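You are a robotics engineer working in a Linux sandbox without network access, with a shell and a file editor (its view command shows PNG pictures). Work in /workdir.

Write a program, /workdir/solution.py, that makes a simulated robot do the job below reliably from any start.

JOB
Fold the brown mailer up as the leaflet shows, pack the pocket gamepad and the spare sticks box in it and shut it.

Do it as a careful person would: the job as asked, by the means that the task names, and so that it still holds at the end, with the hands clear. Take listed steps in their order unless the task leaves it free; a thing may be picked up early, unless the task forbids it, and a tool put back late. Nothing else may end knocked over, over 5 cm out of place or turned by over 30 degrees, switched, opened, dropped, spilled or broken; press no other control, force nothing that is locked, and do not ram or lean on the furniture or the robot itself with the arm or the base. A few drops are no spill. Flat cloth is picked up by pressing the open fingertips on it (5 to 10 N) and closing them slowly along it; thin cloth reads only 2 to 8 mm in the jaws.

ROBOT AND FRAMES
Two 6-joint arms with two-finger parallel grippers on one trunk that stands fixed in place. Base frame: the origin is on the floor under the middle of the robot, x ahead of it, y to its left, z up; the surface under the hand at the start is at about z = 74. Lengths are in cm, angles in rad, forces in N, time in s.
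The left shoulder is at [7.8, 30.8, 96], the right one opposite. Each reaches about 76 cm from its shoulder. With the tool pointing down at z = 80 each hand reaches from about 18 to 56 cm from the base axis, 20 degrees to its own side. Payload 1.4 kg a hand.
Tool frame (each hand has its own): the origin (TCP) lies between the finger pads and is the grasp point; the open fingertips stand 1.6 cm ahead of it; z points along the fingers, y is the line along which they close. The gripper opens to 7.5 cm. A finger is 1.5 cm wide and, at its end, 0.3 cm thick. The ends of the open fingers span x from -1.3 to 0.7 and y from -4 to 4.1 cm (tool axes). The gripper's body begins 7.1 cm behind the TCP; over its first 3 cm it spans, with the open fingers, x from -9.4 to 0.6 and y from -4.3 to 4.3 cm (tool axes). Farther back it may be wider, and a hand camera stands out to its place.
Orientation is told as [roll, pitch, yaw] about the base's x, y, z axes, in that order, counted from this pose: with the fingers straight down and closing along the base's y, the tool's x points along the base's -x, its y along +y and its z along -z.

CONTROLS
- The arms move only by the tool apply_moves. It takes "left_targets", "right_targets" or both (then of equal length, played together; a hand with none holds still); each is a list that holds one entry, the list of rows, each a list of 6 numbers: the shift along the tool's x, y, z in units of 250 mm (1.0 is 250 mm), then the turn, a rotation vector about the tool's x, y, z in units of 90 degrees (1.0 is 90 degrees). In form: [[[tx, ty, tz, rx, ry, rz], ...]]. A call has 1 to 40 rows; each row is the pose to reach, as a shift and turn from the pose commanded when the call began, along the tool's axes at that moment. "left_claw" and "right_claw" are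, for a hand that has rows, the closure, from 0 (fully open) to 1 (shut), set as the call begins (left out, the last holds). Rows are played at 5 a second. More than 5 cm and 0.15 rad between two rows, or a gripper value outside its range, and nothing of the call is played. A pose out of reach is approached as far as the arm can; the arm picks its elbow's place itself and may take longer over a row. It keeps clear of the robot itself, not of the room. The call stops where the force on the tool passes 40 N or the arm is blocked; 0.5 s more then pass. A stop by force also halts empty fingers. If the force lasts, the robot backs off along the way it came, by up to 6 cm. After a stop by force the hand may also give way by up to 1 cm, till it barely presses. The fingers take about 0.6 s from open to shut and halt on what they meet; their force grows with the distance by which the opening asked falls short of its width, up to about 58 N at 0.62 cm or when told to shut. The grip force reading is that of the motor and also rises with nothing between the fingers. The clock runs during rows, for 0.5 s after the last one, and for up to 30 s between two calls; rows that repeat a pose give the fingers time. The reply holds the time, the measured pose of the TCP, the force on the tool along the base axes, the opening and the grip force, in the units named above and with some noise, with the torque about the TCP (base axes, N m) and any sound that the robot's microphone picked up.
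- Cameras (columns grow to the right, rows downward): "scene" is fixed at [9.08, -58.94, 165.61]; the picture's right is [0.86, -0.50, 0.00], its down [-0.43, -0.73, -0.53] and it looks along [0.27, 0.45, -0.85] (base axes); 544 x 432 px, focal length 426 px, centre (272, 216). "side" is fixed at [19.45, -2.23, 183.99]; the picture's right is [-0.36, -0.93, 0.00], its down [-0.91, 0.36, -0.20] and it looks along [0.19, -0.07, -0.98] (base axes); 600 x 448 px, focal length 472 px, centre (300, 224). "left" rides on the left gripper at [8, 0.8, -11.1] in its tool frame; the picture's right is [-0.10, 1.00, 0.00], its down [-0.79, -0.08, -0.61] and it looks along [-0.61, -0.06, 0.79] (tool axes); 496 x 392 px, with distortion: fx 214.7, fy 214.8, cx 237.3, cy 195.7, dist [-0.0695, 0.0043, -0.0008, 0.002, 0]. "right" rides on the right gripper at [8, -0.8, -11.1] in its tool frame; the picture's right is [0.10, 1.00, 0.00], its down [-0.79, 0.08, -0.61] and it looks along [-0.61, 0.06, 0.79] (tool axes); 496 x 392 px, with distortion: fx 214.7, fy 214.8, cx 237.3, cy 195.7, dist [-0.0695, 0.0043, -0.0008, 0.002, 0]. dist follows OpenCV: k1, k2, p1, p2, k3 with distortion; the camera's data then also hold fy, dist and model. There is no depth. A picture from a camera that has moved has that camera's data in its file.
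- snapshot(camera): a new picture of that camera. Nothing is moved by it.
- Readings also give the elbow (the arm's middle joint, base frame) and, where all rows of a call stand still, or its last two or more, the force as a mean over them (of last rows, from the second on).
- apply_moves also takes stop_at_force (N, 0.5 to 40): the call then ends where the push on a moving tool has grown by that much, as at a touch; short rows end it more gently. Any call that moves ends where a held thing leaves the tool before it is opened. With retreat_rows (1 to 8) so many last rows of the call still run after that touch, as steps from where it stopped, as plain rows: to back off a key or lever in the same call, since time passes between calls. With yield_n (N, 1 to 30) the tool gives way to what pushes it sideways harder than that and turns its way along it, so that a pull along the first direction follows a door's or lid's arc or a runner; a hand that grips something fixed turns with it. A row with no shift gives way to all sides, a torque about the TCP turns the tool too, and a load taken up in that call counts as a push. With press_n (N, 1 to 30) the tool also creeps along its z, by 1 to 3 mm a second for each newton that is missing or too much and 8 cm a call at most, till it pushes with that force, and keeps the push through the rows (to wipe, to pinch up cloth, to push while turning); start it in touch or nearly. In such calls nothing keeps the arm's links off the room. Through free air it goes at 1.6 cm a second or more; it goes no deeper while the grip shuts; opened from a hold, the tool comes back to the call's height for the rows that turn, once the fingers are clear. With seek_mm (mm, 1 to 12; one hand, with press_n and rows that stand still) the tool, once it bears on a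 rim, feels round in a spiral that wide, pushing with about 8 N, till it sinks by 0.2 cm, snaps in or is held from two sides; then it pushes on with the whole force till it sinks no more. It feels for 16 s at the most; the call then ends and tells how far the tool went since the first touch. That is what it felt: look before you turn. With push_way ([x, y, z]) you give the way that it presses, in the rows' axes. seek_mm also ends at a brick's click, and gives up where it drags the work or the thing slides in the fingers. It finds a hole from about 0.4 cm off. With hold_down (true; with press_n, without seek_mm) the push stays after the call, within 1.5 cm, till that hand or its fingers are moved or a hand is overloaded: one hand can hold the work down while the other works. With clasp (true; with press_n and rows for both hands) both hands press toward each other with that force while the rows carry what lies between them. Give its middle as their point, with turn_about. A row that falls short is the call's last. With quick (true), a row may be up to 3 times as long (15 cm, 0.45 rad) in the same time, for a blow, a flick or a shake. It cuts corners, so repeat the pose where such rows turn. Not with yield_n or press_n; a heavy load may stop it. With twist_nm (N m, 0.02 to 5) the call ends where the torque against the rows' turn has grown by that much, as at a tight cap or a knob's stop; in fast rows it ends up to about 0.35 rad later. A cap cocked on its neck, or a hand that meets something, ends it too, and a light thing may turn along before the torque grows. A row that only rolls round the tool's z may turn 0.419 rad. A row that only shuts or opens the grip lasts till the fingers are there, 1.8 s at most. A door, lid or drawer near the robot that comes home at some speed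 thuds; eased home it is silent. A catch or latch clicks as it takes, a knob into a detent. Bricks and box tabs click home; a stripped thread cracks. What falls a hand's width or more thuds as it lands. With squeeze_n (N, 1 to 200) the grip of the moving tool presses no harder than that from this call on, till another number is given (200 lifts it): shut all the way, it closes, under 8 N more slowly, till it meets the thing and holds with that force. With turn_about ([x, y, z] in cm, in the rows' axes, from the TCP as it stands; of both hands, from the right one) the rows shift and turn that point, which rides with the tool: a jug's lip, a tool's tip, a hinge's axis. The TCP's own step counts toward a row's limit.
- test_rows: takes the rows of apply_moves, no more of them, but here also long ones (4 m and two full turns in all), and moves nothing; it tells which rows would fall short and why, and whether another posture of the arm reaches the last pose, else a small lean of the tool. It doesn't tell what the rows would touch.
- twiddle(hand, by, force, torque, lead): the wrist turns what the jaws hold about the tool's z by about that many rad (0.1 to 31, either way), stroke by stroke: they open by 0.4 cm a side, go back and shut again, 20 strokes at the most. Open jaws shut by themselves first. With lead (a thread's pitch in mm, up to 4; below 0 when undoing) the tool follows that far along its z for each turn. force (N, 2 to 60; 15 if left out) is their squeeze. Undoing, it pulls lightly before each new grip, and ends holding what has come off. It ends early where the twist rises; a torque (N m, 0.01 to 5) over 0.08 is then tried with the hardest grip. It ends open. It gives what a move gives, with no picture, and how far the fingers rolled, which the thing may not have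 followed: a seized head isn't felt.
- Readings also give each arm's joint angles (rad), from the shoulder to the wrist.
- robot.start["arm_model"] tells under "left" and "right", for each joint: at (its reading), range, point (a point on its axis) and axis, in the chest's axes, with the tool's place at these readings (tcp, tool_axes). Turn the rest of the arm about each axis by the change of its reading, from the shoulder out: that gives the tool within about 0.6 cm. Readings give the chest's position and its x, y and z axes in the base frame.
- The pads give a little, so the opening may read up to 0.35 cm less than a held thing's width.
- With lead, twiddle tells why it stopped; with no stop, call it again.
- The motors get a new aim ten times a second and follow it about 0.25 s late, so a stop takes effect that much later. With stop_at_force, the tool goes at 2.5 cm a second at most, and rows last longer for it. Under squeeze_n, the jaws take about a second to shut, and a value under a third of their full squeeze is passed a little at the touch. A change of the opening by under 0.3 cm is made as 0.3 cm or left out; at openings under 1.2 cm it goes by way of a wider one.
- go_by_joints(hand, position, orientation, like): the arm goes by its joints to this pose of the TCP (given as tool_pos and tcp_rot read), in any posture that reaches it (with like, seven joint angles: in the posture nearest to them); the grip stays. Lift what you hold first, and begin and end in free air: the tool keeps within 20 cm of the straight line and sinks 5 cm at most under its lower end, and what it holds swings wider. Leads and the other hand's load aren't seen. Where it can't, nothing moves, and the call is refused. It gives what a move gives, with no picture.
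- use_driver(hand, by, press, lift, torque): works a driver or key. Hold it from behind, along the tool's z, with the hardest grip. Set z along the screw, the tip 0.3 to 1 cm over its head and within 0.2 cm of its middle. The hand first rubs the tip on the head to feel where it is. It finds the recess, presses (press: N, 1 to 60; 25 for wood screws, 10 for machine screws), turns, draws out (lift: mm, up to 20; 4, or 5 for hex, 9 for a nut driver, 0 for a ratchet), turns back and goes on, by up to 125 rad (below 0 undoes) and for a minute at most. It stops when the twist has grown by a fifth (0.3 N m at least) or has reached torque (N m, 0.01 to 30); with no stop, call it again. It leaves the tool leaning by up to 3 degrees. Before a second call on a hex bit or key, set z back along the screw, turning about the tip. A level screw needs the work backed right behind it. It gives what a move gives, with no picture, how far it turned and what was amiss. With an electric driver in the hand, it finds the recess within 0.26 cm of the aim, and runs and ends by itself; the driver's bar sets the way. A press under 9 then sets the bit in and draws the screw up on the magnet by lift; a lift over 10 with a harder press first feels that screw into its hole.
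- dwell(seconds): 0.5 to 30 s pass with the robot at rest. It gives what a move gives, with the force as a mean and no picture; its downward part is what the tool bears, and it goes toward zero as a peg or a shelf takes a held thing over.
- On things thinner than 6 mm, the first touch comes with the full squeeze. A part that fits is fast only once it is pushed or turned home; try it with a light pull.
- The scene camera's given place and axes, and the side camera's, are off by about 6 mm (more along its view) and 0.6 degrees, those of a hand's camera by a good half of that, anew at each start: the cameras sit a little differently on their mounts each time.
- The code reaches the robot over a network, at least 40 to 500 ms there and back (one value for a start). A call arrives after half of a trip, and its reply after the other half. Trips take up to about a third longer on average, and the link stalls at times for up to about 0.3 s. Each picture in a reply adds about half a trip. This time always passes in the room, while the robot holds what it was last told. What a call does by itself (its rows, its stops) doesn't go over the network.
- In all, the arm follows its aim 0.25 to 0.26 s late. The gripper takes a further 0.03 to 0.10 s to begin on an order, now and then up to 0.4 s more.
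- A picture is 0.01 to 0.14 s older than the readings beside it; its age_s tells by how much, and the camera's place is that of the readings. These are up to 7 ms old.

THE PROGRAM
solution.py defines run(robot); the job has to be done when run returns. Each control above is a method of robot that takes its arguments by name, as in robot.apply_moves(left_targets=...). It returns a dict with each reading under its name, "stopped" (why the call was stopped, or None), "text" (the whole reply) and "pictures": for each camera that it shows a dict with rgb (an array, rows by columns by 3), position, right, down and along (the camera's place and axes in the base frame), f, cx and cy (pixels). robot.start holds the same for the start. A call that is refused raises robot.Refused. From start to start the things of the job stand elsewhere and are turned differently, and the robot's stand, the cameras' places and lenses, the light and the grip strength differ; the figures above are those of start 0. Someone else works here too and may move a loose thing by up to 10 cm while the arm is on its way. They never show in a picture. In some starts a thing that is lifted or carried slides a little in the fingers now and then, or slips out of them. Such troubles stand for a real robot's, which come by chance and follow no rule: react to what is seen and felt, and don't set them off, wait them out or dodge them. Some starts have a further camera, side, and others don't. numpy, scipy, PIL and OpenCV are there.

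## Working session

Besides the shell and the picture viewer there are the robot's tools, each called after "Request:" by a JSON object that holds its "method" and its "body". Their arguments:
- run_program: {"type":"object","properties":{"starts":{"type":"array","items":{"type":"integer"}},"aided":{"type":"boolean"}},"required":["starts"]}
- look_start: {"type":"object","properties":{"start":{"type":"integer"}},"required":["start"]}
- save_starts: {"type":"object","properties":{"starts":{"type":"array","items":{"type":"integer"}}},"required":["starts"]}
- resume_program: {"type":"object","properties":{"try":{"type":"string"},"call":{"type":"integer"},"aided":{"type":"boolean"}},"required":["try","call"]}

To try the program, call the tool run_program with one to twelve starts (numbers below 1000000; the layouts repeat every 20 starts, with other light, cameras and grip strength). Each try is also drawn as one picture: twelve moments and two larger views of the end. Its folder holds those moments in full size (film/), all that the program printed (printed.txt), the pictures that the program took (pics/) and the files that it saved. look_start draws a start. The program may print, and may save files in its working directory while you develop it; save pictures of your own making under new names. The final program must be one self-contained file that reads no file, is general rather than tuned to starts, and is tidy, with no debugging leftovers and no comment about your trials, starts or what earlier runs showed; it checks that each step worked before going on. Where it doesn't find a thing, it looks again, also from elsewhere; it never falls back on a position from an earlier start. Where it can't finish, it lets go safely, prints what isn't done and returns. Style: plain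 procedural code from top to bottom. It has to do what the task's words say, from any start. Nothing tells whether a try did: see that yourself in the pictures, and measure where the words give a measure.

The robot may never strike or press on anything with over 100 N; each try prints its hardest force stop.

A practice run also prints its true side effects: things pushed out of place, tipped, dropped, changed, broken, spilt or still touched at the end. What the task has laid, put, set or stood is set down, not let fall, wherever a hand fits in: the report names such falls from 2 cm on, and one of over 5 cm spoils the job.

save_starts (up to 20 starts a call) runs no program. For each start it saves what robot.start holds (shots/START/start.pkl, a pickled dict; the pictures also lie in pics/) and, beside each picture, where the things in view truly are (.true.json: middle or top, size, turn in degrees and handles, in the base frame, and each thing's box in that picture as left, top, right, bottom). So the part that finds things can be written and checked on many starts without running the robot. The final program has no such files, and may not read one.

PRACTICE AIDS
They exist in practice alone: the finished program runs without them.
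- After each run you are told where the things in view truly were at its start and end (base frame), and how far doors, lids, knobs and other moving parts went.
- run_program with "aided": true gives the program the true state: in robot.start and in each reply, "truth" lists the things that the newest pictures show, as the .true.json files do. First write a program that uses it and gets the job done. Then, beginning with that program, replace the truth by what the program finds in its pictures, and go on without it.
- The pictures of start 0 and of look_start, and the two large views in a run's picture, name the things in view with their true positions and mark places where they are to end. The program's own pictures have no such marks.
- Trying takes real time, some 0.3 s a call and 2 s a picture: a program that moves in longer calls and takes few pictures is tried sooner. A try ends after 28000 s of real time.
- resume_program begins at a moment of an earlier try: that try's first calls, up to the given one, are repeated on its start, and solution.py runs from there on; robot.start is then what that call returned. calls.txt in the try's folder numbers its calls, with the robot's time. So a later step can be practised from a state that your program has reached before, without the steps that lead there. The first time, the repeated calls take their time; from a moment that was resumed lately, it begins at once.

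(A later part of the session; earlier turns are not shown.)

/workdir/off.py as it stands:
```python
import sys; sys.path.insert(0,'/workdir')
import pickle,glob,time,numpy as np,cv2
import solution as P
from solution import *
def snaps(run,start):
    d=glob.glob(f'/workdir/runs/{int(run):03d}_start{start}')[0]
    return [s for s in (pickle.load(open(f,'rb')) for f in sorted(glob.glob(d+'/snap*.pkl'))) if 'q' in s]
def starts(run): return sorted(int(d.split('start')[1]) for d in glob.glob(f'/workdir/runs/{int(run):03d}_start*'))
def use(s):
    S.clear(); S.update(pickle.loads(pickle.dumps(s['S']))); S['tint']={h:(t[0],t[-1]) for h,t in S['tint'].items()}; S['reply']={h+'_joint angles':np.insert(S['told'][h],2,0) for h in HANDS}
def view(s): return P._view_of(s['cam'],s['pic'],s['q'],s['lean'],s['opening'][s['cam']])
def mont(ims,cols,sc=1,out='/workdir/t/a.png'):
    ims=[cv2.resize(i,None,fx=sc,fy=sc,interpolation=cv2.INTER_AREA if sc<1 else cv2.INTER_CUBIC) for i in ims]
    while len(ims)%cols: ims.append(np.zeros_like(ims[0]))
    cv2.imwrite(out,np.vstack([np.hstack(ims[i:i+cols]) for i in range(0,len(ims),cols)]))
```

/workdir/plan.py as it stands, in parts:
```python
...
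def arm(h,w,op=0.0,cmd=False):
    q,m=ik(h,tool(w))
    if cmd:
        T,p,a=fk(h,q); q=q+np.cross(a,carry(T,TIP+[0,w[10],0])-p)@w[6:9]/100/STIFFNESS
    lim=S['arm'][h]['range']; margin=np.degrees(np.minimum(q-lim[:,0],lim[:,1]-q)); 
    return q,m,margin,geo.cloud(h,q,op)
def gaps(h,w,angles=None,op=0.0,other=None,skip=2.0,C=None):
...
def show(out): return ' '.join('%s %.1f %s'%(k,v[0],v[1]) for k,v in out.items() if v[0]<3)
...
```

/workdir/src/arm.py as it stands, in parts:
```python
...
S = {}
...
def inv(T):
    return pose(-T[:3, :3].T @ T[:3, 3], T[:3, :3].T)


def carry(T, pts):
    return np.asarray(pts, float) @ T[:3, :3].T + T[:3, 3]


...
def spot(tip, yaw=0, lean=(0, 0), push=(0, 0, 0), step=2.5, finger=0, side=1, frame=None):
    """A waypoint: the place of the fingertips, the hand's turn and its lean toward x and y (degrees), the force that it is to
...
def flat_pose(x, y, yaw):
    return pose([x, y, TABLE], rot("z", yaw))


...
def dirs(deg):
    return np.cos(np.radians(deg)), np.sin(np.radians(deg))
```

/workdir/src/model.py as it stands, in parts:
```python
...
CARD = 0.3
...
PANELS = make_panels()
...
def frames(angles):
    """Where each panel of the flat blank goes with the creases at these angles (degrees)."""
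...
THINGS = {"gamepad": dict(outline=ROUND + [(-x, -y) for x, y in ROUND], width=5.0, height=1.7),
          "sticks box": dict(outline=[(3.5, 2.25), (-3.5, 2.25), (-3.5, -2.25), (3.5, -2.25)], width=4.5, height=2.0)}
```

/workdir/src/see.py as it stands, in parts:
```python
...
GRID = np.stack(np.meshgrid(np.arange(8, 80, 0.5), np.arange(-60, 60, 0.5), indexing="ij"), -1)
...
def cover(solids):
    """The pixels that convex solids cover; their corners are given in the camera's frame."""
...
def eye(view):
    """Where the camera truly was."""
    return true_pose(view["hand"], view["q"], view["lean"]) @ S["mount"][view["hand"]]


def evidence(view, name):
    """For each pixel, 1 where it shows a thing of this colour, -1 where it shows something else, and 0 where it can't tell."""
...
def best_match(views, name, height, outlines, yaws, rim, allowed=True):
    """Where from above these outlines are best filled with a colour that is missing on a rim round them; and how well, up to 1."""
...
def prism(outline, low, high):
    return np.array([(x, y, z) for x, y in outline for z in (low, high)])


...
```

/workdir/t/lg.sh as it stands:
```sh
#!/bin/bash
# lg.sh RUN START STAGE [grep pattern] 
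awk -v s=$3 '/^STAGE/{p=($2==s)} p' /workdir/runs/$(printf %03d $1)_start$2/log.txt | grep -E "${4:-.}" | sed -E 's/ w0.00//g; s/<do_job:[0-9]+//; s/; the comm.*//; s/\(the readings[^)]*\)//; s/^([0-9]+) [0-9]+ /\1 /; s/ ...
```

```bash
cd /workdir && cat > t/h3.py <<'E'
import sys; sys.path.insert(0,'/workdir')
from plan import *
def bf(angle,length,depth):
    c,s=dirs(angle); return length*c+.45,max(length*s+.15-depth,.35)
print(np.degrees(S['arm']['right']['range']).T)
for b in ((38,-3.4,0),(39.2,-3.8,5),(38,-0.1,0),(39.3,-0.1,4)):
  S['box']=np.array(b,float); print(b)
  for a in (39,45,52):
    row=[]
    for ky,kx in ((0,1.6),(1.0,1.6),(2,1.6),(2,2.0)):
      out,up=bf(a,16.4,1.9); far=np.clip(b[0]+out-42,0,12)*np.clip((a-15)/25,0,1); e=[]
      for dz,cl in ((4,1.3),(0,1.3)):
        w=spot((5.66+out+cl,9.75,up+dz),np.interp(a,[10,100,170],[80,65,50]),(np.interp(a,[10,100],[3,8])-kx*far,3+ky*far),side=-1)
        q,m,margin,A=arm('right',w); e.append('%3.0f/%.1f'%(np.degrees(q[2]),m))
      row.append(' '.join(e))
    print('  ',a,' | '.join(row))
# crack front
for b in ((38,-3.4,0),(37,-5,0),(39,-0.1,0)):
  S['box']=np.array(b,float)
  for back in (42,52):
    for a in (42,48,54,60):
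      w=spot((-4.9,5,.22),-90,(a,0),(0,0,-21),finger=3.2,side=-1)
      o,A,q=gaps('right',w,dict(back=back),6.3,skip=3); qc=arm('right',w,6.3,True)[0]
      print(b,back,a,show(o),np.degrees(q).round(),np.degrees(qc).round())
E
time python3 t/h3.py
```

```text
[[-148.  -88.    2.  -88.    2. -118.]
 [ 173.  118.  175.   88.  178.  118.]]
(38, -3.4, 0)
   39  34/0.0  45/0.0 |  44/0.0  51/0.0 |  50/0.0  56/0.0 |  59/0.0  65/0.0
   45  32/0.0  45/0.0 |  42/0.0  51/0.0 |  49/0.0  56/0.0 |  58/0.0  64/0.0
   52  27/0.0  43/0.0 |  38/0.0  49/0.0 |  44/0.0  53/0.0 |  52/0.0  60/0.0
(39.2, -3.8, 5)
   39  14/0.0  21/0.0 |  14/0.0  33/0.0 |  27/0.0  38/0.0 |  46/0.0  52/0.0
   45  14/0.0  23/0.0 |  14/0.0  34/0.0 |  26/0.0  39/0.0 |  45/0.0  52/0.0
   52  14/0.0  14/0.0 |  14/0.0  30/0.0 |  14/0.0  37/0.0 |  39/0.0  48/0.0
(38, -0.1, 0)
   39  16/0.0  37/0.0 |  38/0.0  47/0.0 |  47/0.0  54/0.0 |  57/0.0  63/0.0
   45  14/0.0  37/0.0 |  36/0.0  47/0.0 |  46/0.0  53/0.0 |  55/0.0  62/0.0
   52  18/0.0  34/0.0 |  30/0.0  44/0.0 |  40/0.0  50/0.0 |  49/0.0  57/0.0
(39.3, -0.1, 4)
   39  14/0.0  14/0.0 |  14/0.0  28/0.0 |  27/0.0  38/0.0 |  46/0.0  52/0.0
   45  14/0.0  14/0.0 |  14/0.0  29/0.0 |  25/0.0  39/0.0 |  45/0.0  52/0.0
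   52  14/0.0  14/0.0 |  14/0.0  22/0.0 |  14/0.0  35/0.0 |  37/0.0  47/0.0
(38, -3.4, 0) 42 42 reach 0.0 J3 table 2.3 f1-1 card 1.8 f1-1/floor [ 35.  67.  61.  88.  67. -62.] [ 35.  73.  62.  70.  69. -66.]
(38, -3.4, 0) 42 48 reach 0.0 J3 table 2.2 f1-1 card 1.7 f1-1/floor [ 34.  67.  61.  88.  65. -63.] [ 34.  73.  63.  70.  68. -67.]
(38, -3.4, 0) 42 54 reach -0.1 J3 table 2.1 f1-1 card 1.7 f0-1/floor [ 33.  66.  61.  88.  63. -64.] [ 33.  73.  63.  71.  67. -68.]
(38, -3.4, 0) 42 60 reach -0.3 J3 table 2.1 f1-1 card 1.6 f0-1/floor [ 31.  66.  62.  88.  62. -65.] [ 31.  73.  63.  71.  65. -68.]
(38, -3.4, 0) 52 42 reach 0.0 J3 table 2.3 f1-1 card 1.3 j6/lid [ 35.  67.  61.  88.  67. -62.] [ 35.  73.  62.  70.  69. -66.]
(38, -3.4, 0) 52 48 reach 0.0 J3 table 2.2 f1-1 card 1.0 j6/lid [ 34.  67.  61.  88.  65. -63.] [ 34.  73.  63.  70.  68. -67.]
(38, -3.4, 0) 52 54 reach -0.1 J3 table 2.1 f1-1 card 0.7 j6/lid [ 33.  66.  61.  88.  63. -64.] [ 33.  73.  63.  71.  67. -68.]
(38, -3.4, 0) 52 60 reach -0.3 J3 table 2.1 f1-1 card 0.3 j6/lid [ 31.  66.  62.  88.  62. -65.] [ 31.  73.  63.  71.  65. -68.]
(37, -5, 0) 42 42 reach 0.7 J3 table 2.2 f1-1 card 1.7 f1-1/floor [ 34.  63.  69.  85.  68. -63.] [ 34.  69.  70.  67.  70. -67.]
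(37, -5, 0) 42 48 reach 0.0 J3 table 2.0 f1-1 card 1.6 f1-1/floor [ 33.  66.  65.  88.  66. -65.] [ 33.  72.  67.  69.  68. -69.]
(37, -5, 0) 42 54 reach 0.0 J3 table 1.9 f1-1 card 1.5 f0-1/floor [ 32.  65.  66.  88.  64. -66.] [ 32.  71.  67.  69.  67. -70.]
(37, -5, 0) 42 60 reach -0.1 J3 table 2.0 f1-1 card 1.5 f0-1/floor [ 31.  65.  66.  88.  63. -66.] [ 31.  71.  67.  70.  66. -70.]
(37, -5, 0) 52 42 reach 0.7 J3 table 2.2 f1-1 card 1.2 j6/lid [ 34.  63.  69.  85.  68. -63.] [ 34.  69.  70.  67.  70. -67.]
(37, -5, 0) 52 48 reach 0.0 J3 table 2.0 f1-1 card 0.3 j6/lid [ 33.  66.  65.  88.  66. -65.] [ 33.  72.  67.  69.  68. -69.]
(37, -5, 0) 52 54 reach 0.0 J3 table 1.9 f1-1 card -0.0 j6/lid [ 32.  65.  66.  88.  64. -66.] [ 32.  71.  67.  69.  67. -70.]
(37, -5, 0) 52 60 reach -0.1 J3 table 2.0 f1-1 card -0.1 j6/lid [ 31.  65.  66.  88.  63. -66.] [ 31.  71.  67.  70.  66. -70.]
(39, -0.1, 0) 42 42 reach 0.0 J3 table 2.4 f1-1 card 1.9 f1-1/floor [ 38.  69.  53.  88.  66. -59.] [ 38.  76.  56.  72.  68. -62.]
(39, -0.1, 0) 42 48 reach 0.0 J3 table 2.3 f1-1 card 1.8 f0-1/floor [ 36.  69.  54.  88.  63. -60.] [ 36.  76.  56.  72.  67. -63.]
(39, -0.1, 0) 42 54 reach -0.1 J3 table 2.3 f1-1 card 1.8 f0-1/floor [ 35.  69.  54.  88.  61. -60.] [ 35.  76.  56.  73.  65. -64.]
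(39, -0.1, 0) 42 60 reach -1.0 J3 table 2.3 f1-1 card 1.8 f0-1/floor [ 34.  69.  54.  88.  59. -61.] [ 34.  76.  57.  73.  64. -64.]
(39, -0.1, 0) 52 42 reach 0.0 J3 table 2.4 f1-1 card 1.9 f1-1/floor [ 38.  69.  53.  88.  66. -59.] [ 38.  76.  56.  72.  68. -62.]
(39, -0.1, 0) 52 48 reach 0.0 J3 table 2.3 f1-1 card 1.8 f0-1/floor [ 36.  69.  54.  88.  63. -60.] [ 36.  76.  56.  72.  67. -63.]
(39, -0.1, 0) 52 54 reach -0.1 J3 table 2.3 f1-1 card 1.6 j6/lid [ 35.  69.  54.  88.  61. -60.] [ 35.  76.  56.  73.  65. -64.]
(39, -0.1, 0) 52 60 reach -1.0 J3 table 2.3 f1-1 card 1.0 j6/lid [ 34.  69.  54.  88.  59. -61.] [ 34.  76.  57.  73.  64. -64.]
real	0m3.382s
user	0m3.421s
sys	0m0.084s
```

```bash
cd /workdir && W=200 t/lg.sh 73 17 12 "latch|LOOK|TRY|let_go|click"; echo;  W=200 t/lg.sh 73 17 13 "latch|LOOK|TRY|let_go|click"; echo; W=200 t/lg.sh 73 2 13 "latch|LOOK|TRY|let_go|click"; ls runs/073_start17 | head -20
```

```text
STAGE 12 latch the left side wall call 228
 TRY 1
239 latch_side:1146<fold_side:1175 backL=94 frontL=92 innerL=9 outerL=91 topL=52 | l(-3.3,10.4,4.8) off(.0,.4,-.2) F(0,8,5) w3.18 
240 latch_side:1147<fold_side:1175 backL=92 topL=71 | l(-3.2,10.2,4.4) off(.1,.2,.1) F(2,2,6) w3.22 
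241 latch_side:1149<fold_side:1175 backL=90 frontL=90 innerL=31 topL=93 | l(-3.3,9.7,3.5) off(.0,-.3,.2) F(1,0,20) w3.36 
242 latch_side:1151<fold_side:1175 front=85 innerL=42 topL=98 | l(-3.6,9.9,2.8) off(-.3,-.1,-.5) F(0,0,7) w3.29 
243 latch_side:1152<fold_side:1175 innerL=53 | l(-3.7,10.0,2.7) off(-.4,.1,-.1) F(-3,3,4) w3.04 
244 latch_side:1153<fold_side:1175 innerL=82 topL=84 | l(-3.7,9.0,2.8) off(.0,.0,.0) F(0,1,0) w1.85 stopped in row 1 (left hand): the held thing left the tool
245 latch_side:1153<fold_side:1175 | l(-3.7,10.0,2.8) off(-.4,.1,0) F(1,0,5) w1.85 r(5.8,-7.7,11.6) off(.3,-.5,.1) F(1,-5,16) w0.21 
246 latch_side:1155<fold_side:1175 innerL=110 topL=70 | l(-3.7,9.9,2.8) off(-.4,-.1,0) F(3,-3,1) w0.84 
247 latch_side:1158<fold_side:1175 | l(-3.7,10.0,2.8) off(-.4,.0,.0) F(2,-2,0) w0.91 
248 latch_side:1158<fold_side:1175 innerL=105 topL=76 | l(-3.6,9.9,2.8) off(-.3,-.1,0) F(-1,-1,8) w0.94 
249 latch_side:1158<fold_side:1175 innerL=99 topL=81 | l(-3.7,9.9,2.6) off(-.4,-.1,-.2) F(0,-0,13) w0.94 heard: click, click 
250 let_go:729<latch_side:1160 front=88 | l(-3.6,10.0,2.5) off(0,.2,-.1) F(2,0,-1) w1.33 
251 let_go:730<latch_side:1160 | l(-3.5,9.8,2.7) off(.1,-.1,.0) F(0,0,-1) w3.04 
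252 let_go:731<latch_side:1160 | l(-5.5,10.1,9.4) off(.1,.2,.1) F(0,1,-2) w3.04 
 LOOK [48] share 0.99 box (37.8,4.5,-1.5) err (.39,-.41,-.53) innerL=90/98 lid=0/2 outerL=90/90 topL=90/81

STAGE 13 latch the right side wall call 255
 TRY 1
257 let_go:730<release:1038 | r(5.4,-7.2,11.5) off(.1,-.1,0) F(1,1,0) w7.49 
258 let_go:731<release:1038 | r(5.1,-15.4,16.9) off(-.2,-.1,-.3) F(-2,1,-2) w7.49 
 LOOK [49, 50] share 0.97 box (37.9,4.7,-1.7) err (.31,-.22,-.71) lid=0/1
 LOOK [51] share 0.96 box (38.0,5.0,-1.5) err (.28,.00,-.53) lid=0/1
281 latch_side:1146<fold_side:1175 frontR=90 innerR=10 outerR=90 topR=52 | r(-3.1,-9.9,5.2) off(.2,.1,.2) F(-2,-4,4) w3.18 
282 latch_side:1147<fold_side:1175 topR=77 | r(-3.1,-9.9,4.3) off(.2,.0,.0) F(0,-1,6) w3.25 
283 latch_side:1149<fold_side:1175 innerR=30 outerR=88 topR=99 | r(-3.3,-9.9,3.2) off(.0,.1,-.1) F(0,-1,24) w3.33 
284 latch_side:1151<fold_side:1175 innerR=42 | r(-3.1,-8.6,3.8) off(.0,.0,.0) F(1,0,0) w3.18 stopped in row 2 (right hand): the held thing left the tool
285 latch_side:1151<fold_side:1175 innerR=44 | l(5.6,7.6,11.5) off(.1,.4,.0) F(1,5,17) w0.21 r(-3.0,-10.0,2.6) off(.3,.0,-.7) F(2,1,11) w3.18 
286 latch_side:1152<fold_side:1175 innerR=54 | r(-3.4,-10.0,2.5) off(-.1,0,-.3) F(-3,-4,4) w3.11 
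287 latch_side:1153<fold_side:1175 innerR=85 outerR=90 topR=81 | r(-3.4,-8.9,2.6) off(.0,.0,.0) F(0,0,0) w1.89 stopped in row 1 (right hand): the held thing left the tool
288 latch_side:1153<fold_side:1175 innerR=82 topR=84 | l(5.6,7.6,11.5) off(.1,.4,0) F(-1,2,14) w0.21 r(-3.4,-10.0,2.8) off(-.1,.0,0) F(2,0,-1) w1.93 
289 latch_side:1155<fold_side:1175 innerR=110 topR=70 | r(-3.4,-9.8,2.9) off(-.1,.2,.1) F(2,3,0) w0.84 
290 latch_side:1158<fold_side:1175 | r(-3.4,-9.8,2.9) off(-.1,.2,.1) F(2,2,0) w0.91 
291 latch_side:1158<fold_side:1175 innerR=107 topR=73 | r(-3.4,-9.8,2.9) off(0,.2,.1) F(0,2,7) w0.94 
292 latch_side:1158<fold_side:1175 innerR=100 topR=80 | r(-3.3,-9.9,2.8) off(.0,.1,0) F(0,2,10) w0.94 heard: click, click 
293 let_go:729<latch_side:1160 front=89 | r(-3.5,-10.1,2.5) off(-.2,-.2,-.2) F(-1,0,-1) w1.33 
294 let_go:730<latch_side:1160 | r(-3.0,-9.7,2.8) off(.3,.2,.1) F(1,2,-1) w3.04 
295 let_go:731<latch_side:1160 | r(-5.4,-10.0,9.6) off(-.1,-.1,.1) F(1,1,-1) w3.04 
 LOOK [52] share 0.97 box (38.2,6.0,-.2) err (.44,.27,.79) innerR=90/99 lid=0/0 outerR=90/90 topR=90/80

STAGE 13 latch the right side wall call 291
 TRY 1
293 let_go:730<release:1038 BOX(38.4,2.7,-1.0,.0) err(.2,-.4,-1.3) | r(5.1,-7.1,11.0) off(-.1,-.2,-.5) F(-2,-1,0) w7.46 
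294 let_go:731<release:1038 | r(5.0,-15.2,16.8) off(-.3,0,-.4) F(-2,2,-3) w7.46 
 LOOK [55, 56] share 0.96 box (39.1,2.8,-2.3) err (.72,.05,-1.28) lid=1/1
 LOOK [57] share 0.94 box (39.4,2.9,-2.6) err (.56,.07,-1.64) lid=2/1
317 latch_side:1146<fold_side:1175 backR=90 frontR=90 innerR=8 outerR=90 topR=56 wingL=1 | r(-3.5,-10.0,5.1) off(-.2,0,.1) F(-4,-5,5) w3.22 
318 latch_side:1147<fold_side:1175 topR=80 | r(-3.4,-10.0,4.2) off(-.1,0,-.1) F(-1,-3,8) w3.24 
319 latch_side:1149<fold_side:1175 front=88 innerR=29 topR=99 | r(-3.6,-10.0,3.2) off(-.4,0,-.1) F(0,0,25) w3.31 
320 latch_side:1151<fold_side:1175 innerR=42 | r(-3.5,-10.1,2.8) off(-.2,-.2,-.5) F(2,2,4) w3.29 
321 latch_side:1152<fold_side:1175 innerR=54 | r(-3.8,-10.2,2.6) off(-.5,-.2,-.2) F(-3,-3,1) w3.07 
322 latch_side:1153<fold_side:1175 innerR=86 topR=80 | r(-3.7,-9.2,2.7) off(.0,.0,.0) F(-1,0,0) w1.87 stopped in row 1 (right hand): the held thing left the tool
323 latch_side:1153<fold_side:1175 | l(5.5,7.5,11.4) off(.0,.3,-.1) F(2,2,16) w0.22 r(-3.7,-10.3,2.8) off(-.4,-.3,0) F(3,3,-1) w1.82 
324 latch_side:1155<fold_side:1175 innerR=110 topR=70 | r(-3.7,-10.1,2.8) off(-.4,-.1,0) F(2,2,0) w0.84 
325 latch_side:1158<fold_side:1175 | r(-3.7,-10.1,2.8) off(-.4,-.1,.0) F(1,2,0) w0.91 
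326 latch_side:1158<fold_side:1175 innerR=106 topR=74 | r(-3.6,-10.0,2.8) off(-.3,0,.0) F(0,1,6) w0.94 
327 latch_side:1158<fold_side:1175 innerR=100 topR=81 | r(-3.7,-10.0,2.6) off(-.4,0,-.2) F(1,2,7) w0.94 heard: click, click 
328 let_go:729<latch_side:1160 innerR=98 | r(-3.5,-10.1,2.4) off(.1,-.1,-.2) F(2,2,0) w1.20 
329 let_go:730<latch_side:1160 | r(-3.4,-10.0,2.6) off(.2,.0,.0) F(0,-1,-1) w3.00 
330 let_go:731<latch_side:1160 | r(-5.6,-10.2,9.3) off(.1,-.2,.0) F(-1,-1,-2) w3.00 
 LOOK [58] share 0.97 box (40.3,3.5,-2.3) err (.92,.17,-.28) innerR=90/98 lid=2/1 outerR=90/90 topR=98/81
calls.txt
film
film.png
log.txt
pics
printed.txt
snap000.pkl
snap001.pkl
snap002.pkl
snap003.pkl
snap004.pkl
snap005.pkl
snap006.pkl
snap007.pkl
snap008.pkl
snap009.pkl
snap010.pkl
snap011.pkl
snap012.pkl
snap013.pkl
```

```bash
cd /workdir && for st in 14 15 16 17 18 19; do W=220 t/lg.sh 73 17 $st "top|inner|click|LOOK|STAGE"; done; echo; for st in 14 15 16 17; do W=220 t/lg.sh 73 2 $st "BOX|top|inner|click|LOOK|STAGE|THING|NEST"; done
```

```text
STAGE 14 let go of the lid call 298
 LOOK [53, 54] share 0.96 box (38.4,5.8,-.8) err (.42,-.02,.25) lid=1/1
STAGE 15 pack the gamepad call 308
 LOOK [58, 59] share 0.87 box (38.7,5.7,-.4) err (.47,-.04,-.36) lid=-0/-2
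STAGE 16 pack the sticks box call 329
 LOOK [63, 64] share 0.82 box (38.7,5.7,-.2) err (.47,-.04,-.18) lid=-0/-2
STAGE 17 fold the lid's left wing call 350
 LOOK [65] share 0.81 box (39.0,5.5,-.2) err (.58,-.26,-1.18) lid=-0/-1
369 fold_wing:1210 innerR=99 wingL=167 | l(5.5,5.3,12.9) off(-.2,.5,-.2) F(-4,1,1) w1.23 
 LOOK [66] share 0.80 box (39.1,5.5,-.9) err (.50,-.32,-.93) lid=-1/-2 wingL=98/92
 LOOK [66, 67] share 0.82 box (38.7,5.4,-.2) err (.13,-.48,-.18) back=90/89 backL=87/90 backR=87/90 front=89/90 frontL=87/90 frontR=87/90 innerL=90/98 innerR=90/99 lid=-2/-2 outerL=90/90 outerR=90/90 topL=90/81 topR=97/8
STAGE 18 fold the lid's right wing call 377
 LOOK [68, 69] share 0.84 box (38.9,6.0,.6) err (.26,.08,.57) lid=-2/-1
387 press_on:713<hold:1064 innerL=86 topL=95 | l(-2.6,8.5,7.1) off(.2,-.6,.1) F(1,1,21) 
 LOOK [70] share 0.87 box (38.9,6.3,-.2) err (.26,.29,.82) lid=-2/-1
 LOOK [71] share 0.85 box (39.0,6.3,1.3) err (.28,.29,1.32) lid=-2/-1 wingR=84/92
STAGE 19 fold the tuck call 408
 LOOK [72] share 0.85 box (39.1,6.3,.6) err (.31,.19,-.40) lid=-13/-15 tuck=50/57

STAGE 14 let go of the lid call 333
 NESTED bring the mailer within reach (40.3,3.5,-2.3)
334 drag:1073<bring_to:1308 BOX(40.5,3.9,-2.0,2.0) err(-.2,-.4,-.3) | l(5.6,8.5,12.7) off(.1,.2,.4) F(-3,-1,-1) w0.22 
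335 drag:1075<bring_to:1308 BOX(38.0,2.7,1.0,1.0) err(.0,-.1,-1.0) | l(5.6,7.9,11.5) off(.1,.1,.0) F(-1,3,5) w0.22 
 LOOK [59, 60] share 0.95 box (38.6,2.8,1.5) err (.63,.05,.50) lid=2/1
 LOOK [61, 62] share 0.95 box (38.8,2.8,1.9) err (.75,.05,.89) lid=4/1
STAGE 15 pack the gamepad call 349
 THING gamepad [61, 62] near=True floor=0.3 -> None true (43.2,34.8,74.8,83.0,.0)
 THING gamepad [61, 62] near=False floor=0.0 -> (43.2,34.6,83.8) true (43.2,34.8,74.8,83.0,.0)
 THING gamepad [63] near=True floor=0.0 -> (43.3,35.2,83.0) true (43.2,34.8,74.8,83.0,.0)
 LOOK [64, 65] share 0.86 box (39.1,3.0,2.6) err (.92,.17,.61) lid=3/-0
 THING gamepad [64, 65] near=True floor=0.3 -> (39.9,3.6,90.1) true (39.8,3.5,75.1,92.0,.0)
STAGE 16 pack the sticks box call 366
 THING sticks box [64, 65] near=True floor=2.0 -> None true (50.5,-21.8,75.0,-68.0,.0)
 THING sticks box [64, 65] near=False floor=0.0 -> None true (50.5,-21.8,75.0,-68.0,.0)
 THING sticks box [66, 67] near=False floor=0.0 -> (50.7,-21.7,111.9) true (50.5,-21.8,75.0,-68.0,.0)
 THING sticks box [68] near=True floor=0.0 -> (50.4,-21.5,111.9) true (50.5,-21.8,75.0,-68.0,.0)
381 set_down:844<put_in:886 BOX(38.3,2.8,2.0,.0) err(.8,.2,.6) STI(40.1,2.0,77.3,-87.0,12.0) front=89 | r(1.1,-.8,2.5) off(-.1,-.1,-.5) F(-2,-1,6) w4.42 
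 LOOK [69, 70] share 0.81 box (39.3,3.0,3.9) err (.91,.23,1.93) lid=2/-1
 THING sticks box [69, 70] near=True floor=2.0 -> (40.8,1.9,95.6) true (40.5,2.0,77.0,-87.0,3.0)
STAGE 17 fold the lid's left wing call 387
390 press_on:713<hold:1064 BOX(38.4,2.6,2.0,9.0) err(.9,.4,1.9) GAM(40.0,3.0,76.8,93.0,9.0) STI(40.5,1.3,78.3,-87.0,7.0) innerR=85 topR=95 | r(-3.2,-8.9,6.4) off(-.4,.1,-.6) F(3,1,16) 
391 travel:705<look:771 BOX(38.4,2.0,2.0,22.0) err(.9,1.0,1.9) GAM(40.1,2.0,78.8,93.0,22.0) STI(40.6,.0,79.9,-87.0,19.0) | l(-1.6,22.2,15.0) off(-.1,0,-.0) F(3,0,1) w5.57 
 LOOK [71] share 0.30 box (42.9,-18.2,38.8) err (5.73,-13.91,34.82) lid=2/-5
394 travel:705<look:771 BOX(37.2,-4.3,4.0,67.0) err(5.7,-13.9,34.8) GAM(38.2,-6.4,80.7,114.0,67.0) STI(40.0,-9.0,79.2,-86.0,65.0) lid=-4 | l(19.6,29.3,16.8) off(-.1,0,-.2) F(-5,1,0) w5.57 
 LOOK [71, 72] share 0.84 box (42.2,-28.5,58.3) err (4.98,-24.16,54.32) back=100/90 backL=0/90 backR=87/90 front=55/89 frontL=87/90 frontR=87/90 innerL=96/99 innerR=16/86 lid=46/-4 outerL=77/90 outerR=57/90 topL=91/80 to
397 travel:705<fold_wing:1197 BOX(38.2,-6.9,-11.0,69.0) err(4.0,-21.6,69.3) GAM(38.7,-9.1,80.8,102.0,69.0) STI(39.8,-12.0,79.1,-101.0,69.0) back=85 | l(22.0,18.5,18.1) off(6.3,14.1,1.6) F(0,24,14) w4.75 left hand out of 
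399 let_go:731<withdraw:1275 BOX(37.0,-5.3,.0,67.0) err(5.2,-23.2,58.3) GAM(37.9,-7.4,80.7,110.0,67.0) STI(39.5,-10.1,79.1,-90.0,66.0) back=87 | l(20.6,23.9,21.0) off(.7,1.1,.5) F(0,-2,1) w6.26 
402 release:1036<withdraw:1272 BOX(34.9,-1.1,9.0,.0) err(7.3,-27.4,49.3) GAM(36.3,-3.1,75.1,105.0,.0) STI(38.5,-5.1,76.9,-82.0,8.0) back=89 lid=-1 | r(12.0,17.6,7.3) off(.0,0,.3) F(3,2,-3) 
 LOOK [73, 74] share 0.59 box (58.6,-16.2,98.1) err (23.66,-15.11,89.07) lid=23/-1 wingL=24/1
 LOOK [73, 74, 75, 76] share 0.47 box (59.1,-14.7,119.2) err (24.16,-13.61,110.25) back=100/89 backL=19/90 backR=97/90 front=94/89 frontL=87/90 frontR=87/90 innerL=87/99 innerR=98/86 lid=26/-1 outerL=59/90 outerR=0/90 to
```

```bash
cd /workdir && cat > t/v1.py <<'E'
import sys; sys.path.insert(0,'/workdir')
from off import *
def overlay(s,box,ang,col,im):
    v=s['v']; F=frames(ang); B=flat_pose(*box); back=inv(eye(v))
    m=cover([carry(back@B@F[n],prism(p[3],0,CARD)) for n,p in PANELS.items()])
    m=cv2.resize(m,None,fx=2,fy=2,interpolation=cv2.INTER_NEAREST)
    cs,_=cv2.findContours(m,cv2.RETR_LIST,cv2.CHAIN_APPROX_NONE); cv2.drawContours(im,cs,-1,col,1)
run,st=sys.argv[1:3]; A=snaps(run,st); ims=[]
for n in map(int,sys.argv[3:]):
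    s=A[n]; use(s); s['v']=view(s); im=cv2.resize(s['v']['rgb'][...,::-1].copy(),None,fx=2,fy=2,interpolation=cv2.INTER_CUBIC)
    overlay(s,s['box'][[0,1,3]],s['angles'],(0,255,0),im); print(s['box'],{k:round(v) for k,v in s['angles'].items()})
    e=evidence(s['v'],'card'); e=cv2.resize(np.uint8(127+127*e),None,fx=2,fy=2,interpolation=cv2.INTER_NEAREST); e=cv2.cvtColor(e,cv2.COLOR_GRAY2BGR); overlay(s,s['box'][[0,1,3]],s['angles'],(0,200,0),e)
    g=np.argwhere((im==(0,255,0)).all(-1)); c=np.clip(g.mean(0).astype(int),[250,280],[610,840]); sl=np.s_[c[0]-250:c[0]+250,c[1]-280:c[1]+280]
    ims+=[im[sl],e[sl]]
mont(ims,2)
E
python3 t/v1.py 73 2 61 62
```

```text
[38.   2.8 74.1  1.   0. ] {'outerR': 90, 'topR': 81, 'backR': 90, 'innerR': 98, 'topL': 80, 'innerL': 99, 'outerL': 90, 'frontR': 90, 'back': 90, 'frontL': 90, 'wingR': 1, 'backL': 90, 'front': 89, 'lid': 1, 'wingL': 1, 'tuck': 0}
[38.   2.8 74.1  1.   0. ] {'outerR': 90, 'topR': 81, 'backR': 90, 'innerR': 98, 'topL': 80, 'innerL': 99, 'outerL': 90, 'frontR': 90, 'back': 90, 'frontL': 90, 'wingR': 1, 'backL': 90, 'front': 89, 'lid': 1, 'wingL': 1, 'tuck': 0}
```

View /workdir/t/a.png

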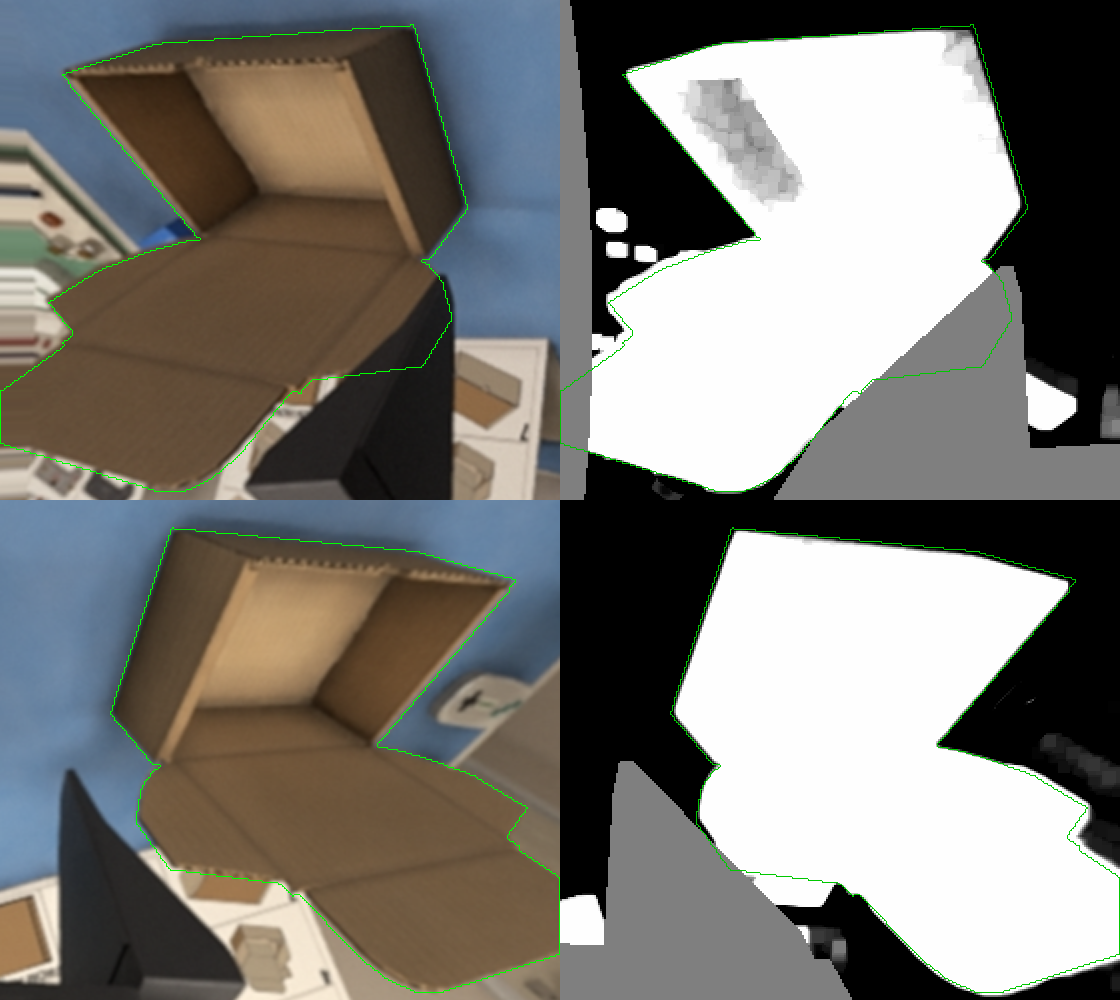

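```bash
cd /workdir && cat > t/v2.py <<'E'
import sys; sys.path.insert(0,'/workdir')
from off import *
A=snaps(73,2); use(A[62]); V=[view(A[61]),view(A[62])]
print(S['box'],{k:round(v) for k,v in S['angles'].items()})
seen=[(inv(eye(v)),evidence(v,'card')) for v in V]
def tally(box,ang):
    F=frames(ang); B=flat_pose(*box); parts=[carry(B@F[n],prism(p[3],0,CARD)) for n,p in PANELS.items()]
    return [round(cv2.sumElems(cv2.copyTo(e,cover([carry(b,p) for p in parts])))[0]) for b,e in seen]
t=A[62]['box'][[0,1,3]]
for dx in (-.3,0,.2,.4,.6,.8):
    print(dx,[ (l,sum(tally(t+[dx,0,0],{**S['angles'],'lid':l}))) for l in (0,1,2,3,4,5)], sum(tally(t+[dx,0,0],A[62]['angles'])))
E
python3 t/v2.py
```

```text
[38.63  2.85  1.5 ] {'floor': 0, 'front': 73, 'back': 90, 'lid': 2, 'tuck': 0, 'frontL': 87, 'backL': 88, 'outerL': 90, 'topL': 92, 'innerL': 97, 'wingL': 0, 'frontR': 87, 'backR': 87, 'outerR': 90, 'topR': 98, 'innerR': 90, 'wingR': 0}
-0.3 [(0, 57523), (1, 57140), (2, 56552), (3, 55860), (4, 55139), (5, 54342)] 61320
0 [(0, 58667), (1, 58808), (2, 58500), (3, 58063), (4, 57479), (5, 56817)] 62468
0.2 [(0, 58997), (1, 59423), (2, 59421), (3, 59104), (4, 58664), (5, 58093)] 62189
0.4 [(0, 59201), (1, 59661), (2, 60080), (3, 59972), (4, 59591), (5, 59119)] 61028
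0.6 [(0, 59330), (1, 59773), (2, 60268), (3, 60546), (4, 60359), (5, 59941)] 59745
0.8 [(0, 59132), (1, 59624), (2, 60088), (3, 60568), (4, 60702), (5, 60470)] 58474
```

```bash
cd /workdir && W=200 t/lg.sh 73 16 15 | head -14; cat > t/v3.py <<'E'
import sys; sys.path.insert(0,'/workdir')
from off import *
run,st,name=sys.argv[1:4]; A=snaps(run,st); ims=[]
for n in map(int,sys.argv[4:]):
    s=A[n]; use(s); v=view(s); t=s['things'][name]
    e=cv2.cvtColor(np.uint8(127+127*evidence(v,name)),cv2.COLOR_GRAY2BGR); im=v['rgb'][...,::-1].copy()
    m=cover([carry(inv(eye(v))@flat_pose(*t[[0,1,3]]),prism(THINGS[name]['outline'],0,1.7))]); cs,_=cv2.findContours(m,cv2.RETR_LIST,cv2.CHAIN_APPROX_NONE)
    cv2.drawContours(e,cs,-1,(0,200,0),1); ims+=[im,e]
    print(best_match([v],name,1.4,[THINGS[name]['outline']],range(0,180,10),1.5,np.linalg.norm(GRID-t[:2],axis=-1)<14), GRID[S['mat']].min(0),GRID[S['mat']].max(0))
mont(ims,2)
E
n=$(t/lg.sh 73 16 15 "THING.*near=True floor=0.0" | head -1 | sed -E 's/.*\[([0-9]+)\].*/\1/'); python3 t/v3.py 73 16 gamepad $n
```

```text
STAGE 15 pack the gamepad call 292
 THING gamepad [49, 50] near=True floor=0.3 -> None true (57.1,39.0,74.8,-34.0,.0)
 TRY 1
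 THING gamepad [49, 50] near=False floor=0.0 -> None true (57.1,39.0,74.8,-34.0,.0)
293 travel:705<locate:787 | l(9.8,25.4,14.9) off(-.2,-.1,-.1) F(-8,0,-2) w7.50 r(8.9,-25.6,14.8) off(-.1,.1,-.2) F(-7,-1,-1) w3.04 
 THING gamepad [51, 52] near=False floor=0.0 -> (48.3,48.7,150.0) true (57.1,39.0,74.8,-34.0,.0)
297 travel:705<take:815 | r(-1.3,-21.9,15.1) off(-.1,.2,.1) F(3,-1,1) w3.04 
298 take:818<put_in:881 | l(7.4,45.4,7.4) off(.1,0,-.1) F(-10,-3,1) w7.50 
299 take:820<put_in:881 | l(7.2,45.5,4.4) off(0,.1,0) F(1,0,1) w7.50 
 THING gamepad [53] near=True floor=0.0 -> None true (57.1,39.0,74.8,-34.0,.0)
302 let_go:730<withdraw:1275 | l(7.1,45.5,4.1) off(-.1,.1,-.4) F(4,0,0) w7.50 
303 let_go:731<withdraw:1275 | l(6.8,45.7,11.3) off(-.4,.3,-.2) F(-3,-1,-1) w7.50 
304 travel:705<withdraw:1276 | l(-1.8,23.2,15.2) off(.1,.3,.2) F(1,0,-0) w7.50 
307 travel:705<look:771 | l(-1.9,23.0,15.1) off(0,.1,.1) F(1,0,1) w7.50 r(-1.3,-22.1,15.0) off(-.2,0,.0) F(0,0,-1) w3.04 
(array([52.5, 40. ,  0. ]), 0.3004090189933777) [ 27.  -30.5] [79.5 42.5]
```

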